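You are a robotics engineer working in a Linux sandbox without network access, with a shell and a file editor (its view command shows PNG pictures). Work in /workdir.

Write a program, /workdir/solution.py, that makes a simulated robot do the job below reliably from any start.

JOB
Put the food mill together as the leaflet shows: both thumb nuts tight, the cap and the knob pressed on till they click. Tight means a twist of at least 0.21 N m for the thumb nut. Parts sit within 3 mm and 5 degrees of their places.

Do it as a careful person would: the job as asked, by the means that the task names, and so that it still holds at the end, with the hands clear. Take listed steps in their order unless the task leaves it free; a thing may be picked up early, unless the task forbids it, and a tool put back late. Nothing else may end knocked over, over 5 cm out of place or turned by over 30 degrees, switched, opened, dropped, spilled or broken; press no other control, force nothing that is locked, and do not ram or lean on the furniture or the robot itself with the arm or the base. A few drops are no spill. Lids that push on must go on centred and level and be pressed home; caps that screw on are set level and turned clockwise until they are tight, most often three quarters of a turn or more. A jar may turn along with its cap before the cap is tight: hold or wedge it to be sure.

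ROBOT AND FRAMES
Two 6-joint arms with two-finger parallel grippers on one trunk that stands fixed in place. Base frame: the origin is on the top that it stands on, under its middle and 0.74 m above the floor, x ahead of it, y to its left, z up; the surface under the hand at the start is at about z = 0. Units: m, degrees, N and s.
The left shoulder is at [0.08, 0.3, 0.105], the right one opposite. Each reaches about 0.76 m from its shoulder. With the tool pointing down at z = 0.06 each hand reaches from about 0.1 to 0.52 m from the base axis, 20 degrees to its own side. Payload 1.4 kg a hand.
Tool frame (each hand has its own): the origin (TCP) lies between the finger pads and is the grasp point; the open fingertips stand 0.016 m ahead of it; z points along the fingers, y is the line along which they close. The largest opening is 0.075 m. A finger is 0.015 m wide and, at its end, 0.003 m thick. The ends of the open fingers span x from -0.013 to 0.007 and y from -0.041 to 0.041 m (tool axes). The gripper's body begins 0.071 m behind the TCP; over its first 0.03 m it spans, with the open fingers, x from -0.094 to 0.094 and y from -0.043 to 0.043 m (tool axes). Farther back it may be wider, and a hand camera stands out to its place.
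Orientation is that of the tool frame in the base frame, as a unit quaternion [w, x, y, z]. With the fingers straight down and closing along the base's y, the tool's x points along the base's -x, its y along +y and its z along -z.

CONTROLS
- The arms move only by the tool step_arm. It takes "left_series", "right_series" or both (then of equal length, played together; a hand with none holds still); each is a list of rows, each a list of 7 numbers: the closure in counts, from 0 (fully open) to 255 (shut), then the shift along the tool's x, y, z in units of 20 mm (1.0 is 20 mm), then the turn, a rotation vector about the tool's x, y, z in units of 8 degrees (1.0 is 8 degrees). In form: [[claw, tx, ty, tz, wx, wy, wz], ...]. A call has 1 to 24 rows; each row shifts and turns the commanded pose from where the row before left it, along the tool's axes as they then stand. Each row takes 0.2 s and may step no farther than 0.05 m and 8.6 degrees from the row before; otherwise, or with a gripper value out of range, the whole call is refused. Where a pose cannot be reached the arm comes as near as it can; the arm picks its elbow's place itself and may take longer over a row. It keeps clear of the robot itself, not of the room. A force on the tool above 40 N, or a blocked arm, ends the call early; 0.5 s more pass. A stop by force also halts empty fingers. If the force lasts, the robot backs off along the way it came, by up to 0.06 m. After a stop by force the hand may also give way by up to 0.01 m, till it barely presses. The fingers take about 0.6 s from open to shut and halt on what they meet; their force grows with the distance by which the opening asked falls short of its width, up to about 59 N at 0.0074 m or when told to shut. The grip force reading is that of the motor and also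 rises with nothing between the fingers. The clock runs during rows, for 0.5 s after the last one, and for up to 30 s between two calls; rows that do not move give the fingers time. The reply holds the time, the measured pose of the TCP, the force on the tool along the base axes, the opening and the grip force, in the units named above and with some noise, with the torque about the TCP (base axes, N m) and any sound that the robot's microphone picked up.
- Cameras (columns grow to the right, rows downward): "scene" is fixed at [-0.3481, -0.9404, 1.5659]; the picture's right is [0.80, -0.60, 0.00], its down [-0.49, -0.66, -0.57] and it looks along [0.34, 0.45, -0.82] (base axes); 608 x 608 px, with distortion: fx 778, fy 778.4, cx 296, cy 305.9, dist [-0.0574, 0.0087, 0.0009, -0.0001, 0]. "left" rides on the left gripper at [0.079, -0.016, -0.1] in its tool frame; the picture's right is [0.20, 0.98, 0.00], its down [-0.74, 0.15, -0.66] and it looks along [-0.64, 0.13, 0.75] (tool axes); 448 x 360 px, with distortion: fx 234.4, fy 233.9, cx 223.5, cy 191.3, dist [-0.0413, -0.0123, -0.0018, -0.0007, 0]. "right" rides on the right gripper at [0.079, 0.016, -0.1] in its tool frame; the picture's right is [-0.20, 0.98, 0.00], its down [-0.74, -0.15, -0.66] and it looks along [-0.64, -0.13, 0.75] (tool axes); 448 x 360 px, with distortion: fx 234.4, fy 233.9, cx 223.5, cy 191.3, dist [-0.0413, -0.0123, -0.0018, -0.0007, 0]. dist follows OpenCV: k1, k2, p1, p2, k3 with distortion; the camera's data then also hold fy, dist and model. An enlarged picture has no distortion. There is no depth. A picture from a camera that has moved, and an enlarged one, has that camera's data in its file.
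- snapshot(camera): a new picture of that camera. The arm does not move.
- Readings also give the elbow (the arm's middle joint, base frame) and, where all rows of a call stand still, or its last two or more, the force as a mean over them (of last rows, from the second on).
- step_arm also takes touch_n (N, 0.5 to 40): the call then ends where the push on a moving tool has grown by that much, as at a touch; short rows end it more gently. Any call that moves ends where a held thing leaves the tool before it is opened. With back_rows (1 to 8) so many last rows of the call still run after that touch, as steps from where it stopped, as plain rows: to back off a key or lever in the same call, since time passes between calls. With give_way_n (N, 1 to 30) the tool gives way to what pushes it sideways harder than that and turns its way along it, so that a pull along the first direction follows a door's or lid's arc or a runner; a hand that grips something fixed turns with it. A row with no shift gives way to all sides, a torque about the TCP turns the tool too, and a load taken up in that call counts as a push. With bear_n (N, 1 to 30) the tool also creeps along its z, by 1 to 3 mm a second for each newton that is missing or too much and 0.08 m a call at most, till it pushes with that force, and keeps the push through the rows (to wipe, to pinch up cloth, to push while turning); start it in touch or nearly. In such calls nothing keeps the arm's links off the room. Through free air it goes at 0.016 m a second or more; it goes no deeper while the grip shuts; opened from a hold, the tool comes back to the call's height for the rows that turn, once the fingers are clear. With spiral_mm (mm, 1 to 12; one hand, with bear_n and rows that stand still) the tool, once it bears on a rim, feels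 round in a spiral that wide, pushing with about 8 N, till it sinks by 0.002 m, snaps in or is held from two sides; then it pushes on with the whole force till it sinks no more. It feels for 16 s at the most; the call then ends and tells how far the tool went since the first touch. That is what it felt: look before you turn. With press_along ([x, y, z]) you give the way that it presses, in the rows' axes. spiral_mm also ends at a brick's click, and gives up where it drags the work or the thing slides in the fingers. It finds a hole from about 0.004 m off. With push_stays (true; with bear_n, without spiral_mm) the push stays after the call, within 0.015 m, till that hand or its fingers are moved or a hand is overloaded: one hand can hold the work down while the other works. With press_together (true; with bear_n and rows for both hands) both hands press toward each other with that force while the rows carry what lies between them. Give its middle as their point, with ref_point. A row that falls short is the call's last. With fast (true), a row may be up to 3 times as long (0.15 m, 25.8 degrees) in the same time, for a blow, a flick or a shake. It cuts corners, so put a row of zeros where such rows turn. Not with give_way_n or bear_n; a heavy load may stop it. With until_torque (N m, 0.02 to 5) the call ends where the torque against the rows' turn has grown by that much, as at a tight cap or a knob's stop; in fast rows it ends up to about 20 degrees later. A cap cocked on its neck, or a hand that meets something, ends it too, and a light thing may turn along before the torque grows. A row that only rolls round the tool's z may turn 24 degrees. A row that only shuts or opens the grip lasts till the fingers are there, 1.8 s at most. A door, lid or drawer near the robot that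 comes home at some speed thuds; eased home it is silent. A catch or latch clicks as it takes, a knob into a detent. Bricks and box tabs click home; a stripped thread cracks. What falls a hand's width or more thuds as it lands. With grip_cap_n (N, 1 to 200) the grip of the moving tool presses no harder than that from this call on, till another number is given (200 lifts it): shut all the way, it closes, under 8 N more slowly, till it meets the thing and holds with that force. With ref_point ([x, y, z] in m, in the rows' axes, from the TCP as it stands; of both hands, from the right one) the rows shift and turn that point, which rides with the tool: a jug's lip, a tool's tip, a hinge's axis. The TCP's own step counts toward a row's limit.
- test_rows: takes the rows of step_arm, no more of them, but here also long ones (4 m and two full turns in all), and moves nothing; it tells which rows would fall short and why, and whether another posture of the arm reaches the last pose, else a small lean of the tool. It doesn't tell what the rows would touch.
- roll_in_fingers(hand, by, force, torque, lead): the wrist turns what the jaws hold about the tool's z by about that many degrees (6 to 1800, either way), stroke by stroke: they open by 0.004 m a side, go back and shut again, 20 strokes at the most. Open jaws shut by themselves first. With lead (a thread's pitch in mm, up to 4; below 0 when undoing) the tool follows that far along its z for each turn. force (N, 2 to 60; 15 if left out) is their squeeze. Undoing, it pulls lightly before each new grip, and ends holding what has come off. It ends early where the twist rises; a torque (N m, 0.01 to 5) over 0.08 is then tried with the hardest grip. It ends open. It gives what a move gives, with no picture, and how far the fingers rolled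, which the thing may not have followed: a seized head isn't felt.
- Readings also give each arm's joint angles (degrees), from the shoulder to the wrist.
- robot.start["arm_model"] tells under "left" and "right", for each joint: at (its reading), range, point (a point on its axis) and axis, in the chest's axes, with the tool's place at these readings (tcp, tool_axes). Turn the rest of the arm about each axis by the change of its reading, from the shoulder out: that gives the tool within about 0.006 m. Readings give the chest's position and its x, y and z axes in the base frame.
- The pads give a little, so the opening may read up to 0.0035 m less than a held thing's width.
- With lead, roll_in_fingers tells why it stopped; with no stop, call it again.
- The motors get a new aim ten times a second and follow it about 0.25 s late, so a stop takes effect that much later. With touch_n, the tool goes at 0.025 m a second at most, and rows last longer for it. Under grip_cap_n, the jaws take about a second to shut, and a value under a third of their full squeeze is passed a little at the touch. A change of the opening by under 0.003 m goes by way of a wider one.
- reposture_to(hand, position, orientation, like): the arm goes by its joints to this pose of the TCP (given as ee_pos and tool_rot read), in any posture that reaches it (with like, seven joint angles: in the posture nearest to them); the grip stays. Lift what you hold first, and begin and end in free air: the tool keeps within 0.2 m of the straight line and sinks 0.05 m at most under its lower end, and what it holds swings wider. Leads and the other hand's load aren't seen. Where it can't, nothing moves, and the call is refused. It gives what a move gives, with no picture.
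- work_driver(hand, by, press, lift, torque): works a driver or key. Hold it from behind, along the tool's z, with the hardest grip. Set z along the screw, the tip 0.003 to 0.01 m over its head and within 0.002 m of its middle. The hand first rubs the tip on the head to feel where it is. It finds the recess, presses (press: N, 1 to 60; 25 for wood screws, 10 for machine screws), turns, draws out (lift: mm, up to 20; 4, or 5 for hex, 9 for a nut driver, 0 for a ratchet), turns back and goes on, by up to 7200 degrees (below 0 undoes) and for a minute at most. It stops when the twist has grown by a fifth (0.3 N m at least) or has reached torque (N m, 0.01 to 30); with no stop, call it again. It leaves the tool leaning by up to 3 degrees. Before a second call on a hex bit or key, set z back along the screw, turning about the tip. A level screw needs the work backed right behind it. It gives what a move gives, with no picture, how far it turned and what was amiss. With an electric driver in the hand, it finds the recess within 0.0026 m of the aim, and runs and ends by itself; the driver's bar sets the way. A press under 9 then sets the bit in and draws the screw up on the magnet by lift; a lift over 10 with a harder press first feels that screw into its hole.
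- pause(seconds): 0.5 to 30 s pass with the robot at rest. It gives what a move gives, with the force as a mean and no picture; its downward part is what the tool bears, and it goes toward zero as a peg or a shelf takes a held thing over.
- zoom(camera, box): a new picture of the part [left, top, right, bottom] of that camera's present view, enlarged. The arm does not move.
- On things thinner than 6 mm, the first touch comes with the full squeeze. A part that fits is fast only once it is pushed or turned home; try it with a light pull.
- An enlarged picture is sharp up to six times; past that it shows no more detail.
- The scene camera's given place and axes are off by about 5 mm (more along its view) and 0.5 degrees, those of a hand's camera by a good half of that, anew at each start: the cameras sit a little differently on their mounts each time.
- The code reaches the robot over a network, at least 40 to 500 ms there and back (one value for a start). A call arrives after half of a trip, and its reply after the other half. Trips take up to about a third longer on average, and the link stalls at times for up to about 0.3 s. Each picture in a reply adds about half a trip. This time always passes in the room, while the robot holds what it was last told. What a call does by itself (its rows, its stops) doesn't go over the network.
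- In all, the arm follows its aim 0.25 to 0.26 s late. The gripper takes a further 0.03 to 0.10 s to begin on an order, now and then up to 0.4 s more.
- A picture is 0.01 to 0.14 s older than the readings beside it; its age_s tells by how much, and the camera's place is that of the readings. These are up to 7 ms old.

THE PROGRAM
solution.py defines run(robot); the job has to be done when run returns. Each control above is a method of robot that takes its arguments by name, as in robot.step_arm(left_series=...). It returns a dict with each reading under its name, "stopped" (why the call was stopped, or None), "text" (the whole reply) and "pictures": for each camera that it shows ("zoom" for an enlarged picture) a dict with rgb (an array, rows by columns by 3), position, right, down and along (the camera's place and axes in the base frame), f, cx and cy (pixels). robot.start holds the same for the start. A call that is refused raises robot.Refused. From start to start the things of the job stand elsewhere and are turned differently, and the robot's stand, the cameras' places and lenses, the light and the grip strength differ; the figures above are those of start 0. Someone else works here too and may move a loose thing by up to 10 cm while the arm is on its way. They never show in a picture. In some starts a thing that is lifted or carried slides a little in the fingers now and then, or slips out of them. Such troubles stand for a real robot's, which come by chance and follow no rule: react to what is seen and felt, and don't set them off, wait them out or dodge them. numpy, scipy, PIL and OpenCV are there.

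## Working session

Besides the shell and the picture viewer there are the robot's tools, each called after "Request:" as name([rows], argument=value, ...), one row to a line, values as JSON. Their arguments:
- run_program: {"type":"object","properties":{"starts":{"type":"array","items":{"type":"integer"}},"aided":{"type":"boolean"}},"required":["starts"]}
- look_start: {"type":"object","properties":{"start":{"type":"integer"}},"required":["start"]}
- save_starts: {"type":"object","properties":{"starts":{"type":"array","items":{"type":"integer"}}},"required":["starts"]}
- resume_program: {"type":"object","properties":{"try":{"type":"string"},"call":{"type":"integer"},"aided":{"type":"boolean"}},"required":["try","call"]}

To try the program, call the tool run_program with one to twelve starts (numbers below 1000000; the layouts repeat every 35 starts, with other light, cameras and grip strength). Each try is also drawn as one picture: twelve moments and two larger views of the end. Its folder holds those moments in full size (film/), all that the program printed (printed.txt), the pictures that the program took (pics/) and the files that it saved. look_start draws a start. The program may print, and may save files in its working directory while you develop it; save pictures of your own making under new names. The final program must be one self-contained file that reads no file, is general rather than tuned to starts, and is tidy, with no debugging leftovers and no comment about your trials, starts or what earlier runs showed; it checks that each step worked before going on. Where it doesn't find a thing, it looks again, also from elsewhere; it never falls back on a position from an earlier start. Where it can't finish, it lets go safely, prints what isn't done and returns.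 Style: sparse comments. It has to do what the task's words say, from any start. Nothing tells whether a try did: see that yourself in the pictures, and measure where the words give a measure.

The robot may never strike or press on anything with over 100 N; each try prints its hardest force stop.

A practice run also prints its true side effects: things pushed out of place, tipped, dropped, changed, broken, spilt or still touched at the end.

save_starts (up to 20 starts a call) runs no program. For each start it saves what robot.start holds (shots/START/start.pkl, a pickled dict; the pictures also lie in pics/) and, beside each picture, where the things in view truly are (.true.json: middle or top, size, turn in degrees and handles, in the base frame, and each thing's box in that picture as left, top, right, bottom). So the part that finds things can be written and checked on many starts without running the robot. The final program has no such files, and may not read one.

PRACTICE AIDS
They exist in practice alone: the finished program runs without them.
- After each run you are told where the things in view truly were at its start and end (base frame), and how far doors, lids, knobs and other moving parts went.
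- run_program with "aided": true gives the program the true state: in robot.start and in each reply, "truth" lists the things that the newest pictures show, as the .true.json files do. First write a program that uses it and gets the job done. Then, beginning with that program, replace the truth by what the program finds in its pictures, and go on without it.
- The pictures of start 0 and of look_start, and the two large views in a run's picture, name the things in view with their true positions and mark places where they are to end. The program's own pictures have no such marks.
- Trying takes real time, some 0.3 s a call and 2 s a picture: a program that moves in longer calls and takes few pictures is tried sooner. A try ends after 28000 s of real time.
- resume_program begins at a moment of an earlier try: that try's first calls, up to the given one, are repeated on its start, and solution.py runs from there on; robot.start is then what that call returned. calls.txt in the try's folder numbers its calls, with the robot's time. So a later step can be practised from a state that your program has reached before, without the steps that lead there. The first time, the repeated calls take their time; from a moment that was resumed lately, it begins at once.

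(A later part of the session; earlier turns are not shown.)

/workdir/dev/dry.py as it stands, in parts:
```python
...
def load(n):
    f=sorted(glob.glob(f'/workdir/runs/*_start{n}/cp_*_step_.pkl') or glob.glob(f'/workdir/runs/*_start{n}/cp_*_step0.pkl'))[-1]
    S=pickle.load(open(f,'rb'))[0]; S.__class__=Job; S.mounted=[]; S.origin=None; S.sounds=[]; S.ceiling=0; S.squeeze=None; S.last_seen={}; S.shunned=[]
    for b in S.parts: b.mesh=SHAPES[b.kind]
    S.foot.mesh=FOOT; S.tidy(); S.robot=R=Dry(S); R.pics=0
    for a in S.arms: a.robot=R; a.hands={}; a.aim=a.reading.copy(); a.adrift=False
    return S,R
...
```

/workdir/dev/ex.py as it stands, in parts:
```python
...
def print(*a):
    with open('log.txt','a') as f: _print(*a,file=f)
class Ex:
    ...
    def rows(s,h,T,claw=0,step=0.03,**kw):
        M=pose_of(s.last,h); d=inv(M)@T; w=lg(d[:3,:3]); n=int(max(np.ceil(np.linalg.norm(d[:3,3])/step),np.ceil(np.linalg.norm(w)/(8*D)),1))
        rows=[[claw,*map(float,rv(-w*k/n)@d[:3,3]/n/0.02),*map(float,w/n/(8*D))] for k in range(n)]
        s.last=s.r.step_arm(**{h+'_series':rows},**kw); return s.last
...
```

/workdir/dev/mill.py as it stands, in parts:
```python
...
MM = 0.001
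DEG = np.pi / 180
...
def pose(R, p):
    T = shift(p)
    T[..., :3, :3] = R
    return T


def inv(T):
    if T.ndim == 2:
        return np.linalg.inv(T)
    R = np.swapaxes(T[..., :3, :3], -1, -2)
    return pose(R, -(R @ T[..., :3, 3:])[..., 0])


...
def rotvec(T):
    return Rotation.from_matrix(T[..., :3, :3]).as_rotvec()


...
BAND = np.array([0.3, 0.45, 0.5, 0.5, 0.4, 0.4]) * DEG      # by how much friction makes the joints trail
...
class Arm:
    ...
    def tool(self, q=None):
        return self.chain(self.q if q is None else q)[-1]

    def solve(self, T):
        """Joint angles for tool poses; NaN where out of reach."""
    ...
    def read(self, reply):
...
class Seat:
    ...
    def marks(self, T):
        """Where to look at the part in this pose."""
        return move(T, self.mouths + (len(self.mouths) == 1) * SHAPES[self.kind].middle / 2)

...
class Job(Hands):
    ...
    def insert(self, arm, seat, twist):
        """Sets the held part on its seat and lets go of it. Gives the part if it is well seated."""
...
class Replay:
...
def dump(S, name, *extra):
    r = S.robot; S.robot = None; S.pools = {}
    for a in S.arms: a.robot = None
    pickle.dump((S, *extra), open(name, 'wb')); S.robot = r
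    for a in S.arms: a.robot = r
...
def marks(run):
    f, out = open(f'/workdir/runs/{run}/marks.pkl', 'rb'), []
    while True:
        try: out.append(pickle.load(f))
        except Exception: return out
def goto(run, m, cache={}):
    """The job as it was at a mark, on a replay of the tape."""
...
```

View /tmp/v.jpg

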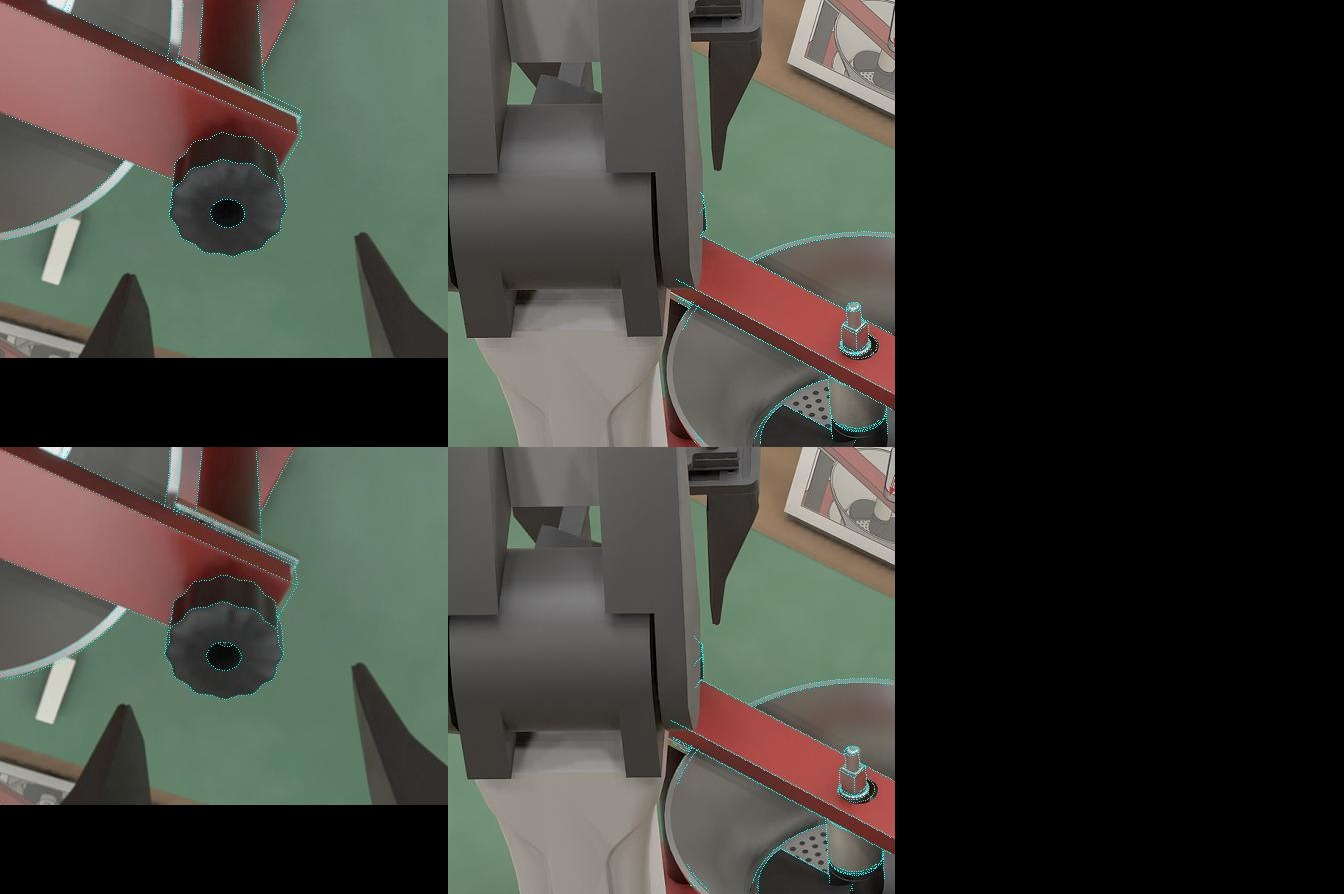

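```bash
cd /workdir; cat > /tmp/lag.py <<'EOF'
import sys; sys.path.insert(0,'/workdir/dev')
from mill import *
import mill; mill.log=lambda *a:None
def lags(run,show=None):
    R=Replay(run); S,args=goto(run,marks(run)[0]); out={}
    for a in S.arms:
        a.drift=np.zeros(3); a.offset=np.zeros(6)
        C=None; rows=[]
        for k,(name,kw,d) in enumerate([c[:3] for c in R.calls],1):
            if not isinstance(d,dict) or a.name+'_ee_pos' not in d: continue
            a.read(d)
            if name=='reposture_to' and kw['hand']==a.name:
                C=pose(Rotation.from_quat(np.roll(kw['orientation'],-1)).as_matrix(),kw['position'])
            elif name=='step_arm' and a.name+'_series' in kw and C is not None:
                for r in kw[a.name+'_series']:
                    C=C@pose(Rotation.from_rotvec(np.array(r[4:])*8*DEG).as_matrix(),np.array(r[1:4])*0.02)
                if d['stopped'] or 'out of reach' in d['text']: C=None; continue
                e=(a.solve(C)-a.reading)/DEG; rows.append(np.r_[k,e,a.reading/DEG])
        out[a.name]=np.array(rows)
    return out
if __name__=='__main__':
  for s in sys.argv[1:]:
    o=lags('022_start'+s)
    for n,r in o.items():
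        print(s,n,len(r),'mean',np.round(np.nanmean(r[:,1:7],0),2),'abs50',np.round(np.nanmedian(abs(r[:,1:7]),0),2),'abs90',np.round(np.nanpercentile(abs(r[:,1:7]),90,axis=0),2))
    if s=='87':
        r=o['right']; print(np.round(r[(r[:,0]>584)&(r[:,0]<648)],1))
EOF
timeout 500 python /tmp/lag.py 87 7 16 58 2>&1 | tail -70
```

```text
87 left 49 mean [ 0.05 -0.14  0.14 -0.02  0.05  0.08] abs50 [0.28 0.43 0.55 0.53 0.38 0.37] abs90 [0.67 0.81 0.82 0.89 0.58 0.65]
87 right 373 mean [-0.3   0.31 -0.61  0.12  0.   -0.25] abs50 [0.36 0.44 0.73 0.48 0.4  0.47] abs90 [0.91 1.06 1.69 1.17 1.05 1.08]
[[ 585.    -0.3    0.4   -1.     1.2    0.6   -1.3   77.    16.3  100.8   63.4   -0.9   17.2]
 [ 588.    -0.9    0.2    0.5   -0.3    0.6   -1.    76.4   18.2  106.7   55.7   -0.9   16.7]
 [ 589.    -0.8   -0.4    0.5    0.4    0.7   -1.2   75.8   18.1  106.8   55.7   -0.9   16.2]
 [ 590.    -0.7    0.4    1.1   -0.9    0.6   -1.4   75.8   18.6  107.2   54.6   -0.6   16.2]
 [ 591.    -0.6    0.7    1.3   -0.7    0.5   -1.2   75.7   18.2  107.7   54.1   -0.9   15.8]
 [ 592.    -0.7    1.     1.4   -0.3    0.4   -0.8   76.1   18.3  107.7   54.1   -0.7   16.1]
 [ 593.    -0.6    1.     1.4   -0.1    0.9   -0.7   75.9   18.3  107.8   53.9   -1.2   15.9]
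 [ 594.    -0.4   -1.3   -0.4    0.7    0.5   -0.4   76.1   18.2  106.    56.3   -1.3   16. ]
 [ 595.    -0.3   -1.2   -0.9    1.2    0.4   -0.4   76.    17.4  102.6   61.    -1.3   15.9]
 [ 598.    -1.1   -0.3   -1.4    0.8    0.3   -1.1   34.3    2.6   89.3   86.9   -1.8    4.5]
 [ 602.    -0.9    0.7   -0.9    0.6    0.    -1.1   33.7    3.7   89.2   87.1   -1.8    4.3]
 [ 605.    -1.1    0.4   -0.    -0.2    0.    -1.5   33.3    3.8   90.7   85.8   -1.8    4.1]
 [ 606.    -1.    -0.    -1.1    0.6    0.3   -1.2   33.1    3.7   90.7   85.8   -2.     3.4]
 [ 607.    -0.9   -0.2   -1.6    0.8    0.4   -0.4   33.1    3.7   90.7   85.8   -1.8    3.5]
 [ 608.    -0.7   -0.3   -1.5    0.9    0.5   -0.1   33.     3.7   90.    86.    -1.9    3.7]
 [ 609.    -0.6    1.3    1.    -0.8    0.4   -0.6   33.4    1.5   92.9   83.5   -1.8    4. ]
 [ 610.    -0.3    0.1   -0.1   -0.    -0.2    0.    33.7    1.4   92.9   83.6   -1.6    4. ]
 [ 611.    -0.8    1.    -1.9    1.3   -0.6   -0.8   33.5    3.2   91.2   85.5   -1.6    4. ]
 [ 612.    -1.1    0.7   -1.7    1.2   -0.8   -1.1   33.4    4.1   90.1   86.    -1.6    3.9]
 [ 613.    -1.    -0.1   -1.3    0.9   -0.5   -1.3   33.     3.9   90.2   85.9   -2.1    3.8]
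 [ 614.    -0.9   -0.6   -1.1    0.7    0.2   -1.1   33.     3.9   90.2   86.    -1.9    3.4]
 [ 615.    -0.4   -0.3    0.3   -0.2    0.4   -0.2   33.2    3.2   93.2   83.2   -1.8    3.6]
 [ 619.    -0.4   -0.4    0.4   -0.4    0.4   -0.1   33.2    3.3   93.1   83.4   -1.8    3.6]
 [ 620.    -0.7   -0.2   -1.8    1.    -0.2   -0.7   33.2   -1.5   87.7   86.6   -1.9    3.6]
 [ 626.    -0.7   -0.    -1.6    1.    -0.2   -0.7   33.3   -1.6   87.6   86.5   -1.9    3.6]
 [ 627.    -0.4    0.9   -1.1    0.8    0.4   -1.3   35.8   -1.1   87.5   86.8   -0.7   -1.3]
 [ 630.    -0.8   -0.2   -0.2   -0.1    0.1   -0.9   35.8    3.6   94.7   82.4   -0.4   -1.3]
 [ 631.    -0.8   -0.2   -0.2   -0.1    0.1   -0.9   35.8    3.6   94.7   82.4   -0.4   -1.3]
 [ 632.    -1.5   -0.1   -0.5    0.3    0.5   -1.9   45.7  -10.5  108.2   83.9   -1.5 -111.2]
 [ 633.    -1.8    0.5   -1.4   -0.8    1.6   -2.1   44.8  -10.2  108.    84.3   -1.8 -112.4]
 [ 634.    -1.7    0.4   -1.4   -1.     4.3   -1.5   44.7  -10.1  108.    84.5   -4.5 -113. ]
 [ 635.    -1.7    0.4   -1.4   -0.4    2.5   -1.4   44.7  -10.1  107.9   84.    -2.7 -113.1]
 [ 636.    -0.8   -0.4   -1.3    0.9    0.3   -0.8   46.2  -14.8  102.8   86.6   -1.5 -111.6]
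 [ 638.    -0.8   -0.4   -1.3    0.9    0.3   -0.8   46.3  -14.7  102.8   86.6   -1.5 -111.5]
 [ 639.    -1.2    0.6   -1.7    0.7    0.1   -0.2   35.9   -0.5   87.8   86.9   -0.4   -1.5]
 [ 642.    -0.9    0.3   -0.4   -0.    -0.4   -1.    35.1    4.3   93.8   83.1   -1.    -1.5]
 [ 643.    -0.9    0.4   -0.4    0.    -0.4   -1.    35.1    4.3   93.9   83.    -1.    -1.5]
 [ 644.    -1.4   -0.2   -0.5   -0.2    0.7   -1.7   44.6   -9.6  107.2   84.9   -2.2 -111.8]
 [ 645.    -1.8    0.4   -1.5   -1.3    2.1   -2.5   43.9   -9.5  107.2   85.1   -2.5 -112.4]
 [ 646.    -1.6    0.5   -1.5   -1.4    4.9   -1.5   43.7   -9.5  107.2   85.1   -5.3 -113.4]
 [ 647.    -1.5    0.5   -1.5   -0.9    3.6   -1.4   43.5   -9.5  107.2   84.7   -4.  -113.5]]
7 left 68 mean [-0.41 -0.09  0.34 -0.1  -0.26 -0.31] abs50 [0.43 0.52 0.56 0.61 0.46 0.42] abs90 [1.42 0.88 1.31 1.23 1.26 1.04]
7 right 543 mean [ 0.01 -0.25  0.23 -0.03 -0.06  0.17] abs50 [0.22 0.53 0.52 0.58 0.34 0.28] abs90 [0.54 1.04 0.96 1.04 0.74 0.82]
16 left 97 mean [-0.27  0.13 -0.29  0.2  -0.12 -0.1 ] abs50 [0.32 0.46 0.42 0.43 0.51 0.42] abs90 [0.77 0.88 1.08 0.96 1.05 0.89]
16 right 882 mean [-0.05 -0.14  0.21 -0.17 -0.02 -0.  ] abs50 [0.41 0.51 0.63 0.65 0.38 0.43] abs90 [1.04 1.12 1.72 1.32 0.82 1.15]
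58 left 59 mean [ 0.15 -0.06  0.36 -0.16  0.    0.11] abs50 [0.25 0.43 0.52 0.58 0.43 0.37] abs90 [0.71 0.82 1.25 1.13 0.65 0.82]
58 right 640 mean [ 0.17 -0.12  0.17  0.01  0.16  0.26] abs50 [0.33 0.57 0.51 0.57 0.38 0.38] abs90 [0.82 1.15 1.13 1.11 0.94 1.02]
```

```bash
cd /workdir; cat > /tmp/lag2.py <<'EOF'
import sys; sys.path.insert(0,'/workdir/dev')
from mill import *
import mill; mill.log=lambda *a:None
import matplotlib; matplotlib.use('Agg'); import matplotlib.pyplot as plt
def lags(run):
    R=Replay(run); S,args=goto(run,marks(run)[0]); out={}
    for a in S.arms:
        a.drift=np.zeros(3); a.offset=np.zeros(6)
        C=None; rows=[]; anchors=[]
        for k,(name,kw,d) in enumerate([c[:3] for c in R.calls],1):
            if not isinstance(d,dict) or a.name+'_ee_pos' not in d: continue
            before=a.reading; a.read(d)
            if name=='reposture_to' and kw['hand']==a.name:
                C=pose(Rotation.from_quat(np.roll(kw['orientation'],-1)).as_matrix(),kw['position']); anchors.append(k)
            elif name=='step_arm' and a.name+'_series' in kw and C is not None:
                Cs=[C]
                for r in kw[a.name+'_series']:
                    C=C@pose(Rotation.from_rotvec(np.array(r[4:])*8*DEG).as_matrix(),np.array(r[1:4])*0.02); Cs.append(C)
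                if d['stopped'] or 'out of reach' in d['text']: C=None; continue
                if len(Cs)>5:
                    Q=a.solve(np.array(Cs)); mv=Q[-1]-Q[-5]
                    rows.append(np.r_[k,(Q[-1]-a.reading)/DEG,mv/DEG,a.reading/DEG])
        out[a.name]=np.array(rows),anchors
    return out
import pickle
al={s:lags('022_start'+s) for s in '87 7 16 58 10 12 14 19 55 81 85'.split()}
pickle.dump(al,open('/tmp/lags.pkl','wb'))
for s,o in al.items(): print(s,{n:v[1] for n,v in o.items()})
EOF
timeout 500 python /tmp/lag2.py 2>&1 | tail -30
```

```text
Traceback (most recent call last):
  File "/tmp/lag2.py", line 4, in <module>
    import matplotlib; matplotlib.use('Agg'); import matplotlib.pyplot as plt
    ^^^^^^^^^^^^^^^^^
ModuleNotFoundError: No module named 'matplotlib'
```

```bash
cd /workdir; sed -i '/matplotlib/d' /tmp/lag2.py; timeout 500 python /tmp/lag2.py 2>&1 | tail -30; cat > /tmp/lag3.py <<'EOF'
import pickle,numpy as np
np.set_printoptions(suppress=True,linewidth=150)
al=pickle.load(open('/tmp/lags.pkl','rb'))
for s in ['87','7','16']:
    r,an=al[s]['right']
    print(s,an)
    for a in range(0,len(r),30):
        x=r[a:a+30]; up=np.where(x[:,7:13]>0.5,x[:,1:7],np.nan); dn=np.where(x[:,7:13]<-0.5,x[:,1:7],np.nan)
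        u,d=np.nanmedian(up,0),np.nanmedian(dn,0)
        print(int(x[0,0]),'bias',np.round((u+d)/2,1),'band',np.round((u-d)/2,1))
EOF
python /tmp/lag3.py 2>/dev/null
```

```text
87 {'left': [7], 'right': [5]}
7 {'left': [7], 'right': [5, 607, 627, 726]}
16 {'left': [7], 'right': [5, 738, 758, 893, 915]}
58 {'left': [7], 'right': [5, 620, 641, 765]}
10 {'left': [7], 'right': [5, 590, 610]}
12 {'left': [7, 670, 691], 'right': [5, 785]}
14 {'left': [7], 'right': [5, 687, 799, 819]}
19 {'left': [7], 'right': [5, 577, 597, 754]}
55 {'left': [7], 'right': [5, 583, 604, 701, 721]}
81 {'left': [7], 'right': [5, 662, 682, 809, 829]}
85 {'left': [7], 'right': [5, 110, 978]}
87 [5]
6 bias [ 0.   0.  -0.1  0.  -0.   0. ] band [0.2 0.3 0.6 0.4 0.4 0.5]
107 bias [ 0.2 -0.  -0.2  0.   0.   0.2] band [0.3 0.3 0.7 0.6 0.6 0.5]
177 bias [-0.1  0.2 -0.2 -0.1 -0.   0. ] band [0.2 0.4 0.6 0.5 0.3 0.5]
262 bias [-0.2  0.1 -0.6 -0.1 -0.3 -0.1] band [0.2 0.6 0.7 0.3 0.7 0.4]
381 bias [-0.3  0.3 -1.   0.6  0.  -0.4] band [0.2 0.9 0.6 0.4 0.5 0.4]
478 bias [-0.8  0.4 -1.1  0.4  0.1 -0.9] band [0.3 0.5 0.8 0.5 0.5 0.4]
595 bias [-1.   0.4 -1.   0.2  nan -1. ] band [0.2 0.5 0.6 0.3 nan 0.7]
7 [5, 607, 627, 726]
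6 bias [ 0.  -0.1  0.  -0.1 -0.   0. ] band [0.2 0.4 0.5 0.6 0.5 0.4]
116 bias [ 0.1 -0.1 -0.   0.   0.   0.1] band [0.1 0.5 0.6 0.6 0.5 0.4]
192 bias [ 0.1 -0.3  0.2 -0.2 -0.4  0.2] band [0.2 0.7 0.5 0.6 0.5 0.3]
313 bias [ 0.2 -0.3  0.2 -0.1  0.2  0.1] band [0.2 0.7 0.5 0.5 0.5 0.3]
396 bias [ 0.2 -0.2  0.2 -0.1  0.   0. ] band [0.3 0.4 0.5 0.6 0.5 0.2]
465 bias [ 0.1 -0.2  0.1 -0.2 -0.1 -0.2] band [0.4 0.4 0.6 0.7 0.5 0.1]
549 bias [ 0.1 -0.2  0.1 -0.2  nan  0.3] band [0.1 0.7 0.7 0.7 nan 0.5]
648 bias [ 0.  -0.1 -0.  -0.1 -0.2  0.1] band [0.2 0.6 0.6 0.7 0.5 0.4]
722 bias [-0.2 -0.1 -0.1 -0.1 -0.1 -0.1] band [0.1 0.6 0.4 0.6 0.6 0.5]
814 bias [-0.3 -0.1  0.2 -0.2 -0.1 -0.1] band [0.3 0.6 0.6 0.6 0.6 0.4]
902 bias [ nan -0.1  0.1  0.1  nan  nan] band [nan 0.5 0.6 0.6 nan nan]
16 [5, 738, 758, 893, 915]
6 bias [-0.  -0.  -0.1  0.  -0.1 -0.1] band [0.2 0.5 0.6 0.5 0.4 0.2]
112 bias [-0.3  0.1 -0.4  0.1 -0.  -0.4] band [0.4 0.5 0.7 0.7 0.6 0.2]
192 bias [-0.1  0.3 -0.8  0.3 -0.3 -0.3] band [0.2 0.5 0.6 0.9 0.5 0.4]
297 bias [-0.1  0.4 -0.5 -0.  -0.2 -0.3] band [0.2 0.7 0.9 0.7 0.4 0.4]
424 bias [-0.5 -0.4 -0.1 -0.2 -0.2 -0.6] band [0.5 0.6 0.7 0.6 0.3 0.1]
526 bias [-0.7 -0.2 -0.5  0.1 -0.2 -0.8] band [0.1 0.6 0.7 0.7 0.3 0.3]
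646 bias [-0.9 -0.2 -0.2  0.  -0.4 -0.9] band [0.3 0.8 0.8 0.8 0.3 0.3]
733 bias [ 0.1 -0.1 -0.  -0.1 -0.   0.1] band [0.4 0.6 0.6 0.9 0.5 0.3]
844 bias [ 0.1  0.  -0.1  0.  -0.  -0. ] band [0.2 0.7 0.5 0.7 0.3 0.4]
944 bias [-0.   0.3  0.6 -0.3  0.2 -0.2] band [0.2 0.1 1.1 0.8 0.7 0.5]
1004 bias [ 0.2  0.4  1.3 -0.6 -0.1  0.1] band [0.2 0.4 0.7 0.9 0.5 0.6]
1055 bias [ 0.8  0.   1.  -0.6  0.2  0.6] band [0.2 0.1 0.9 0.8 0.4 0.2]
1124 bias [ 0.8  nan  0.8 -0.5  0.7  0.8] band [0.3 nan 1.2 0.8 0.2 0.5]
1194 bias [ 0.1 -0.7  1.1 -0.5  0.2  0.1] band [0.4 0.6 0.7 0.7 0.5 0.4]
1276 bias [ 0.2 -0.6  0.6 -0.6  0.1  0.2] band [0.4 0.7 0.3 0.5 0.4 0.3]
1375 bias [ 0.6 -0.5  0.8 -0.   0.2  0.1] band [0.7 0.1 0.  0.6 0.4 0.3]
```

```bash
cd /workdir; cat > /tmp/lag4.py <<'EOF'
import sys; sys.path.insert(0,'/workdir/dev')
from mill import *
import mill; mill.log=lambda *a:None
import pickle
def data(run):
    R=Replay(run); S,args=goto(run,marks(run)[0]); a=S.arms[1]; assert a.name=='right'
    a.drift=np.zeros(3); a.offset=np.zeros(6); out=[]
    for k,(name,kw,d) in enumerate([c[:3] for c in R.calls],1):
        if not isinstance(d,dict) or a.name+'_ee_pos' not in d: continue
        a.read(d)
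        if name=='reposture_to' and kw['hand']==a.name: out.append((k,'anchor',pose(Rotation.from_quat(np.roll(kw['orientation'],-1)).as_matrix(),kw['position']),a.reading,None))
        elif name=='step_arm' and a.name+'_series' in kw: out.append((k,'stop' if d['stopped'] or 'out of reach' in d['text'] else 'step',np.array(kw[a.name+'_series']),a.reading,d['time_s']))
    return a,out
if __name__=='__main__':
    al={}
    for s in '87 7 16 58 10 12 14 19 55 81 85'.split():
        a,al[s]=data('022_start'+s)
    a.robot=a.report=None
    pickle.dump((a,al),open('/tmp/rows.pkl','wb'))
EOF
timeout 500 python /tmp/lag4.py; cat > /tmp/lag5.py <<'EOF'
import sys; sys.path.insert(0,'/workdir/dev')
from mill import *
import pickle
a,al=pickle.load(open('/tmp/rows.pkl','rb'))
def integ(out,h):
    C=None; res=[]; last=None
    for k,kind,x,reading,t in out:
        if kind=='anchor': C=x.copy()
        elif kind=='stop': C=None
        elif C is not None:
            Cs=[C]; rows=x
            if h=='r2': rows=np.round(x,2)
            if h=='r3': rows=np.round(x,3)
            M=a.tool(last)[:3,:3]@C[:3,:3].T if h=='meas' else np.eye(3)
            for i,r in enumerate(rows):
                Rm=Rotation.from_rotvec(r[4:]*8*DEG).as_matrix()
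                N=C@pose(Rm,np.zeros(3)); N[:3,3]+=(M if h=='meas' else np.eye(3))@C[:3,:3]@r[1:4]*0.02
                if h=='p4': N[:3,3]=np.round(N[:3,3],4)
                C=N; Cs.append(C)
            if h=='c4': C[:3,3]=np.round(C[:3,3],4)
            if h=='c3': C[:3,3]=np.round(C[:3,3],3)
            if len(Cs)>5:
                Q=a.solve(np.array(Cs)); mv=Q[-1]-Q[-5]
                ex=a.tool(Q[-1]-np.clip(mv,-BAND,BAND)); T=a.tool(reading)
                res.append(np.r_[k,(ex-T)[:3,3]/MM,rotvec(ex@inv(T))/DEG])
        last=reading
    return np.array(res)
if __name__=='__main__':
  for h in ['none','r2','r3','p4','c4','c3','meas']:
    v=[]
    for s,out in al.items():
        r=integ(out,h); m=np.array([np.nanmedian(r[i:i+12,1:],0) for i in range(0,len(r)-12,12)]); v.append(m)
    v=np.vstack(v); print(h,np.round(np.sqrt(np.nanmean(v**2,0)),2))
EOF
timeout 500 python /tmp/lag5.py
```

```text
none [1.12 1.23 1.91 0.26 0.31 0.12]
numpy/linalg/_linalg.py:2431: RuntimeWarning: invalid value encountered in det
  r = _umath_linalg.det(a, signature=signature)
Traceback (most recent call last):
  File "/tmp/lag5.py", line 32, in <module>
    r=integ(out,h); m=np.array([np.nanmedian(r[i:i+12,1:],0) for i in range(0,len(r)-12,12)]); v.append(m)
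  File "/tmp/lag5.py", line 25, in integ
    res.append(np.r_[k,(ex-T)[:3,3]/MM,rotvec(ex@inv(T))/DEG])
                                       ~~~~~~^^^^^^^^^^^
  File "/workdir/dev/mill.py", line 85, in rotvec
    return Rotation.from_matrix(T[..., :3, :3]).as_rotvec()
           ~~~~~~~~~~~~~~~~~~~~^^^^^^^^^^^^^^^^
  File "scipy/spatial/transform/_rotation.pyx", line 1159, in scipy.spatial.transform._rotation.Rotation.from_matrix
numpy.linalg.LinAlgError: SVD did not converge
```

```bash
cd /workdir; sed -i 's/                ex=a.tool(Q\[-1\]/                if np.isnan(mv).any(): last=reading; continue\n                ex=a.tool(Q[-1]/' /tmp/lag5.py; timeout 500 python /tmp/lag5.py
```

```text
none [1.12 1.23 1.91 0.26 0.31 0.12]
r2 [5.24 2.66 5.25 0.92 0.84 1.01]
r3 [1.2  1.22 1.97 0.26 0.33 0.14]
p4 [1.63 1.9  2.07 0.26 0.31 0.13]
c4 [1.13 1.37 1.92 0.26 0.31 0.12]
c3 [3.37 3.28 4.26 0.26 0.31 0.12]
meas [ 6.71  4.84 32.07  0.28  0.32  0.13]
```

```bash
cd /workdir; cat > /tmp/lag6.py <<'EOF'
import sys; sys.path.insert(0,'/tmp'); from lag5 import *
img=np.full((1320,1500,3),255,np.uint8)
for n,(s,out) in enumerate(al.items()):
    r=integ(out,'none'); y0=60+n*120; cv2.line(img,(0,y0),(1500,y0),(0,0,0)); cv2.putText(img,s,(5,y0-30),0,0.6,(0,0,0))
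    for y in (-40,40): cv2.line(img,(0,y0+y),(1500,y0+y),(220,220,220))
    for k,kind,*_ in out:
        if kind=='anchor': cv2.line(img,(k,y0-55),(k,y0+55),(120,120,120))
    for c,col in zip((1,2,3),((0,0,255),(0,160,0),(255,0,0))):
        v=r[:,c]; m=np.array([np.median(v[max(i-3,0):i+4]) for i in range(len(v))])
        cv2.polylines(img,[np.int32(np.c_[r[:,0],y0-10*m])],False,col)
cv2.imwrite('/tmp/v.png',img)
EOF
timeout 500 python /tmp/lag6.py
```

```text
(no output)
```

View /tmp/v.png

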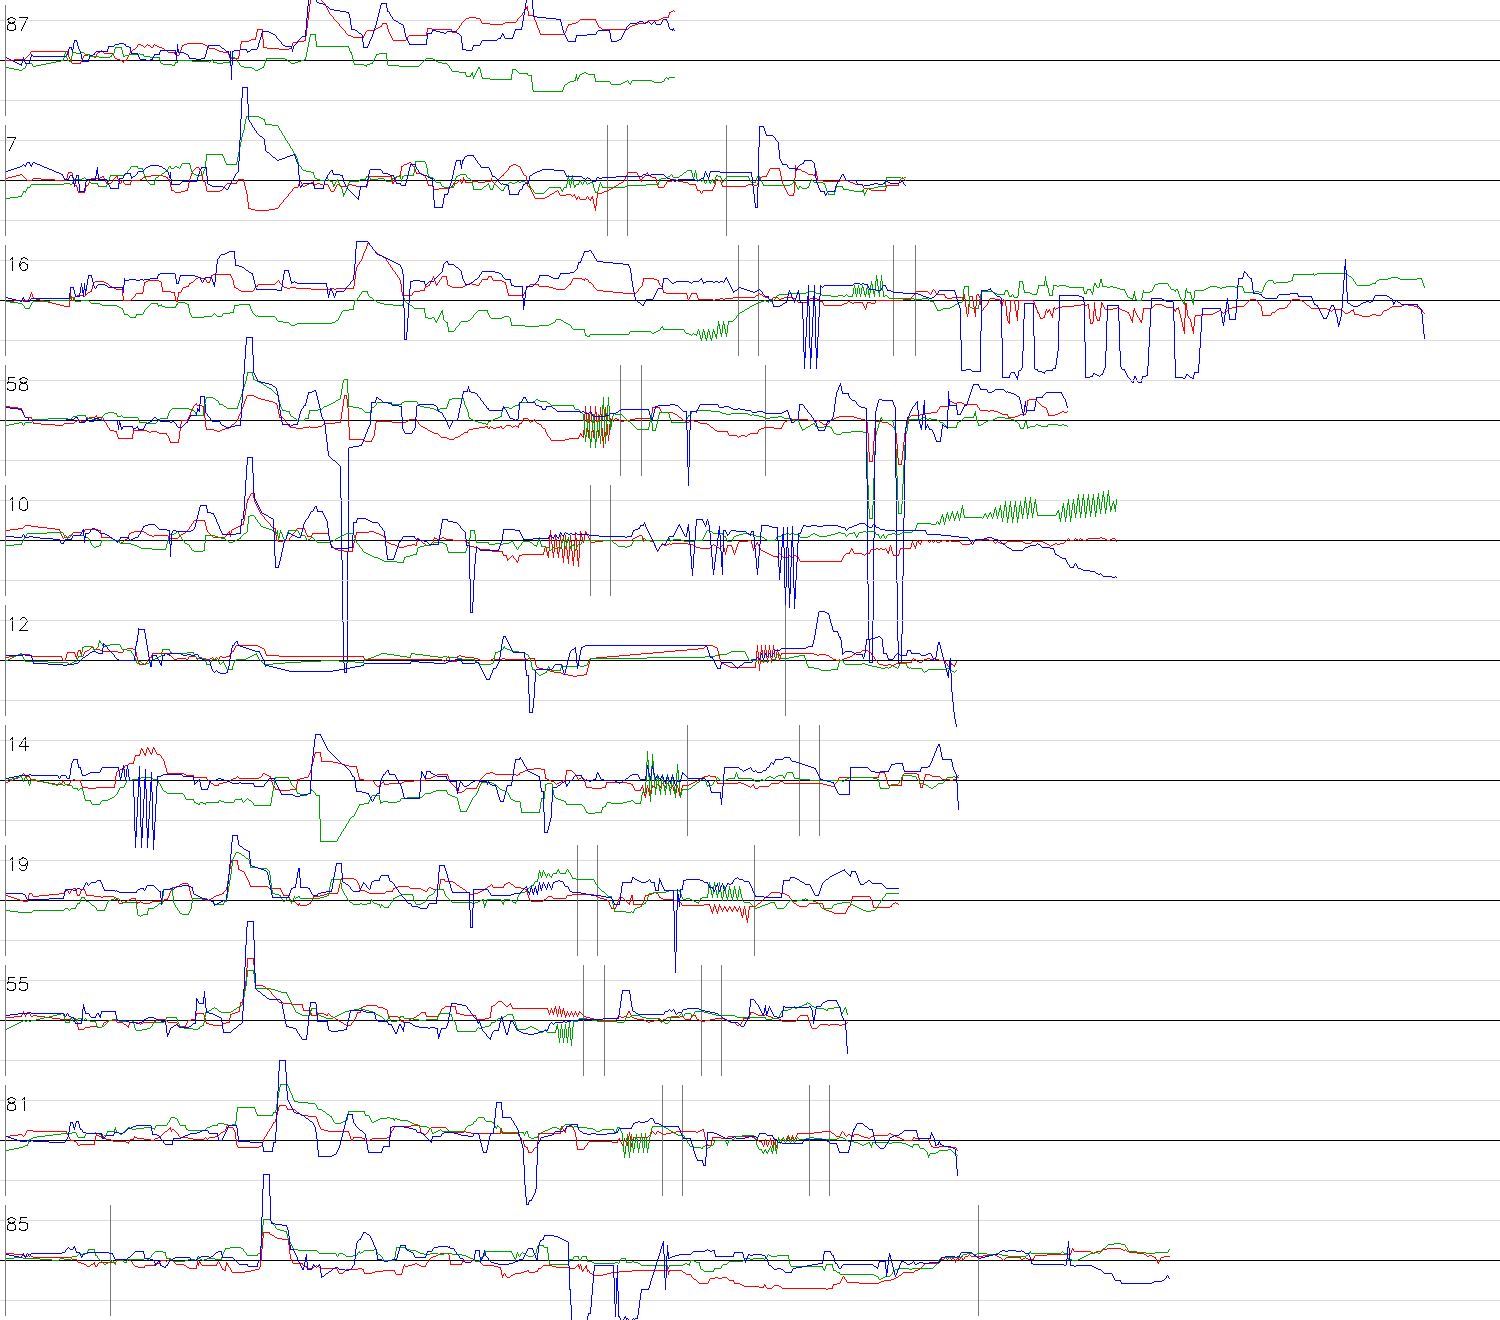

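```bash
cd /workdir; cat src/60_sight.py
```

```text
# ---------------------------------------------------------------- looking

def rig_colours(rgb):
    """Masks of the board's green and the foot's red."""
    r, g, b = np.moveaxis(cv2.blur(rgb, (3, 3)).astype(np.float32) + 2, -1, 0)
    return (g > 1.12 * r) & (g > 1.06 * b), (r > 1.45 * g) & (r * b > 1.45 * g * g) & (r > 45)


def overhead(view, image, z, shrink=1):
    """The image laid out on the grid's cells at this height; 0 outside the view."""
    H = view.on_level(z) @ FROM_CELL @ np.diag([shrink, shrink, 1])
    size = GRID[1] // shrink, GRID[0] // shrink
    out = cv2.warpPerspective(image, H, size, flags=cv2.INTER_NEAREST | cv2.WARP_INVERSE_MAP)
    rows, columns = np.arange(size[1], dtype=np.float32), np.arange(size[0], dtype=np.float32)
    depth = np.add.outer(np.float32(H[2, 1]) * rows + np.float32(H[2, 2]), np.float32(H[2, 0]) * columns)
    return out * ((depth > 0.02) & (depth < (0.5 if view.arm else 9)))


class Sight:
    """The cameras, their calibration, and the moves that looking takes."""

    def __init__(self, robot):
        self.robot, self.arms = robot, []
        self.arms += [Arm(robot, name, self.report) for name in ('left', 'right')]
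        self.wholes = {arm: View(robot.start['pictures'][arm.name if arm else 'scene']) for arm in self.arms + [None]}
        self.mast = Body(Mesh(*[rod(*piece) for piece in MAST]), np.eye(4))
        self.scene_fix, self.foot, self.board = np.eye(4), None, None
        self.parts, self.loads, self.pools, self.ceiling = [], {}, {}, 0.115
        near = np.min([norm(places() - arm.base[:2], axis=-1) for arm in self.arms], axis=0) < 0.43
        self.clutter = self.unseen = np.where(near, 0.16, 0.3).astype(np.float32)
        self.slopes, self.squeeze, self.sounds = self.clutter, None, []

    def report(self, reply):
        for arm in self.arms:
            if arm.name + '_ee_pos' in reply:
                arm.read(reply)
        self.sounds += [sound for sound in ('snap', 'click', 'pop') if sound in str(reply.get('heard'))]
        log('HEARD', reply['heard']) if reply.get('heard') else None  # DEV

    def other(self, arm):
        return self.arms[arm is self.arms[0]]

    def standing(self, but=()):
        return [b for b in [self.foot] + self.parts if b is not None and b not in but]

    def heights(self, but=()):
        """Around a part in a tight spot, the clutter is taken at its lowest likely height."""
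        tight = self.squeeze is not None and norm(places() - self.squeeze[:2], axis=-1) < 0.16
        return stamp(np.maximum(np.where(tight, self.slopes, self.clutter), self.ceiling), self.standing(but))

    def space(self, arm, but=()):
        return Space(self.heights(but), arm, self.other(arm))

    def snap(self, arm, box=None):
        """A picture from this arm's camera (None: the scene camera), enlarged if a box is given."""
        name = arm.name if arm else 'scene'
        reply = self.robot.snapshot(camera=name) if box is None else self.robot.zoom(camera=name, box=box)
        self.report(reply)
        view = View(reply['pictures'][name if box is None else 'zoom'])
        view.screens = [self.mast] + [b for a in self.arms for b in a.bodies()[:3 if a is arm else None]]
        if arm:
            view.arm, view.q, view.width = arm, arm.solve(shift(arm.drift) @ view.T @ inv(arm.given_lens)), arm.width
            self.repose(view)
        else:
            view.T = self.scene_fix @ view.T
        keep_view(view)  # DEV
        return view

    def repose(self, view):
        arm = view.arm
        view.T = arm.tool(view.q + arm.offset) @ arm.lens
        view.riders = [(arm.hand(view.width), inv(arm.lens))]

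    def open_to(self, camera, point, radius, carrier):
        """How much of the place around the point the robot leaves open to a camera with this pose."""
        P = move(inv(camera), point + radius * SIDES[::8] * [1, 1, 0.6])
        screens = [(b.mesh, inv(camera) @ b.T) for a in self.arms if a is not carrier for b in a.bodies()]
        screens += [(carrier.hand(), inv(carrier.lens))] if carrier else []
        return 1 - np.any([hidden(P, mesh, M, 0) for mesh, M in screens], axis=0).mean()

    def zoom(self, arm, point, radius):
        """An enlarged picture around the point; None if that is out of view."""
        whole = self.wholes[arm]
        camera = arm.tool() @ arm.lens if arm else self.scene_fix @ whole.T
        P = move(inv(camera), point)
        if P[2] < 0.03 or not whole.shows(whole.pixel(P), 8) or self.open_to(camera, point, radius / 2, arm) < 0.15:
            return None
        half = np.clip(whole.f * radius * norm(P) / P[2] ** 2 / whole.size[1], 1 / 12, 0.5) * whole.size
        u = np.clip(whole.pixel(P), half, whole.size - half)
        return self.snap(arm, np.round(np.r_[u - half, u + half]).astype(int).tolist())

    def go(self, arm, goal, space=None):
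        """Takes a free way to this posture; False if there is none."""
        load, space = self.loads.get(arm), space or self.space(arm)
        for attempt, shyness in enumerate((0.003, 0.012, 0.02, 0.003, 0.03, 0.007)):
            if abs(arm.q - goal).max() < 1.5 * DEG:
                return True
            arm.anchor()
            way = space.route(goal, load, shyness)
            if way is None:
                if attempt:
                    continue
                return False
            dense = np.vstack([np.linspace(a, b, 24 // len(way) + 1)[1:] for a, b in zip([arm.q] + way, way)])
            if (space.from_robot(dense).min() > 0.035 or arm.allows(dense)) and all(self.reach(arm, q) for q in way):
                return True
        return False

    def reach(self, arm, q):
        """One leg of a way; False if the robot's own guard ends it early."""
        if arm.glide([q], 0.75 if arm in self.loads else 1.0)['stopped']:
            raise Trouble(f'the {arm.name} arm met something on its way')
        log('fell short', (arm.q - q) / DEG) if arm.adrift or abs(arm.q - q).max() > 4 * DEG else None  # DEV
        return not arm.adrift and norm(arm.balls(arm.q)[0] - arm.balls(q)[0], axis=1).max() < 0.025

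    def pool(self, arm):
        if arm not in self.pools:
            self.pools[arm] = postures(arm)
        return self.pools[arm]

    def outlooks(self, arm, space, point, near, far, spare=0.03):
        """Free postures whose camera has the point in the open part of its picture."""
        q, cameras = self.pool(arm)
        P = ((point - cameras[:, :3, 3])[:, None] @ cameras[:, :3, :3])[:, 0]
        x, y = P[:, 0] / P[:, 2], P[:, 1] / P[:, 2]
        good = (P[:, 2] > 0) & (abs(x) < 0.45) & (abs(y + 0.42) < 0.18) & (abs(norm(P, axis=1) - (near + far) / 2) < (far - near) / 2)
        k = rng.permutation(np.flatnonzero(good))[:500]
        k = k[space.clear(q[k], 0.02, load=self.loads.get(arm), shyness=0.006)]
        k = k[space.sees(cameras[k, :3, 3], point, spare)] if spare else k
        lines = point + np.linspace(0.1, 0.8, 8)[:, None] * (cameras[k, None, :3, 3] - point)
        k = k[np.all([to_segment(lines, a[:, None], b[:, None]).min(1) > r + 0.012 for a, b, r in arm.limbs(q[k])[:3]], axis=0)]
        return q[k], cameras[k]

    def rise_from_start(self):
        for arm in self.arms:
            T = arm.tool()
            outward = unit((T[:3, 3] - arm.base) * [1, 1, 0])
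            arm.straight(rise(0.02) @ T, 0.5)
            arm.straight(shift(0.11 * UP - 0.03 * outward) @ spin(22 * DEG * np.cross(outward, UP), T[:3, 3]) @ T, 0.7)

    def sweep(self, arm, bearings):
        """Pictures from high up, all round the arm's own base."""
        views = []
        for k, bearing in enumerate(bearings):
            way = 1 - 2 * (k % 2)
            q = np.array([-arm.side * bearing, -32 + 6 * way, 108 - 4 * way, 80, 8 * way, -14 * way]) * DEG
            if self.go(arm, q):
                views.append(self.snap(arm))
        return views

    def find_foot(self, views):
        """The pose at which the foot covers most red and its board most green."""
        red, green, seen = np.zeros((3, GRID[0] // 4, GRID[1] // 4), np.float32)
        for view in views:
            shown = 1 - view.mask(view.obstacles(()))
            for total, mask in zip((green, red, seen), (*rig_colours(view.rgb), 1)):
                total += overhead(view, shown * mask, 0.022, 4)
        red, green, best = red / (seen + 0.5), green / (seen + 0.5), (0.0, None)
        around = (np.moveaxis(np.indices((121, 121)), 0, -1) - 60) * 4 * CELL
        for yaw in degrees(0, 360, 5):
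            x, y = np.moveaxis(around @ turn(2, yaw)[:2, :2], -1, 0) / MM
            foot, board = (abs(x) < 124) & (abs(y) < 69), (abs(x) < 408) & (abs(y - 65) < 153)
            rim = (abs(x) < 170) & (abs(y) < 115) & ~foot
            score = (cv2.filter2D(red, -1, (foot / foot.sum() - rim / rim.sum()).astype(np.float32), borderType=0)
                     + cv2.filter2D(green, -1, ((board & ~foot) / board.sum()).astype(np.float32), borderType=0))
            at = np.unravel_index(score.argmax(), score.shape)
            if score[at] > best[0]:
                best = score[at], shift([*(CORNER + 4 * CELL * np.array(at)), 0]) @ turn(2, yaw)
        log('foot', float(best[0]), best[1][:2, 3], rotvec(best[1]) / DEG)  # DEV
        if best[0] > 0.6:
            self.foot, self.board = Body(FOOT, best[1], 'foot'), Body(BOARD, best[1].copy(), 'board')
        return self.foot is not None

    def calibrate_lens(self, arm, views):
        """Finds where the camera truly sits from the fingers in its pictures."""
        width = views[0].width / MM
        fingers = Body(Mesh(jaw(1, width, True), jaw(-1, width, True)), np.eye(4))
        for view in views:
            view.T, view.riders, view.screens, view.kept = arm.given_lens.copy(), [], [], view.screens
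        shifts = lattice(6 * MM, 0.5 * MM) @ arm.given_lens[:3, :3].T
        best = sum(votes(view, fingers.mesh, fingers.T[None], shifts, 0.5 * MM) for view in views).argmax()
        carry(views, shift(-shifts[best]))
        mount = loose(views, views[0].T[:3, 3], [2.5, 2.5, 5], 0.15, views[0].T[:3, :3])
        outlines = align([(view, fingers) for view in views], [mount], (8, 5, 3, 3), pixels=True)
        arm.lens = views[0].T
        log('lens', arm.name, (arm.lens - arm.given_lens)[:3, 3] / MM, float(agreement(outlines)))  # DEV
        for view in views:
            view.screens = view.kept
            self.repose(view)

    def calibrate(self, views, rounds):
        """Fits joint offsets, scene camera and foot to all these views. rounds: lists of reaches in pixels."""
        rig, plate = [self.foot, self.board], Body(Mesh(FOOT_PLATE), None)
        masks = {}

        def paint(view, body):
            if view not in masks:
                green, red = rig_colours(view.rgb)
                masks[view] = [cv2.GaussianBlur(cv2.morphologyEx(np.uint8(m) * 200, cv2.MORPH_CLOSE, np.ones((5, 5))), (0, 0), 1.2)
                               for m in (red, red | green)]
            return masks[view][body is self.board]

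        for reaches in rounds:
            coarse, plate.T = reaches[0] > 10, self.foot.T.copy()
            joints = [Freedom({v: arm.sway(v.q + arm.offset) for v in views if v.arm is arm}, DOUBT, arm.errors)
                      for arm in self.arms]
            scene = [v for v in views if not v.arm]
            before = scene[0].T
            freedoms = joints + [loose(rig + [plate], self.foot.T[:3, 3], [30, 30, 0.5], [0.03, 0.03, 5]),
                                 loose(scene, before[:3, 3], 8, 0.7)]
            freedoms += [loose([v], v.T[:3, 3], 0.7, 0.2) for v in views if v.arm and not coarse]
            pairs = [(v, b) for v in views for b in (plate if coarse else self.foot, self.board)]
            others = () if coarse else self.standing() + [self.board]
            outlines = align(pairs, freedoms, reaches, others, paint if coarse else None, pixels=True)
            self.scene_fix = scene[0].T @ inv(before) @ self.scene_fix
            for arm, freedom in zip(self.arms, joints):
                arm.correct(freedom.x)
            for view in views:
                if view.arm:
                    self.repose(view)
            log('cal', reaches, *[np.round(a.errors / np.repeat([DEG, MM], [6, 3]), 1) for a in self.arms], self.foot.T[:3, 3], rotvec(self.foot.T)[2] / DEG, float(agreement(outlines)))  # DEV
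        spots = (places() - self.board.middle[:2]) @ self.board.T[:2, :2]
        self.floor = np.float32(BOARD_TOP * MM * (abs(spots) < np.ptp(BOARD.points, axis=0)[:2] / 2).all(2))
        self.pools = {}
        return agreement([o for o in outlines if o.body is self.foot])

    def park(self, arm):
        """Draws the arm back, turned away from the other one."""
        return self.go(arm, arm.parked)
```

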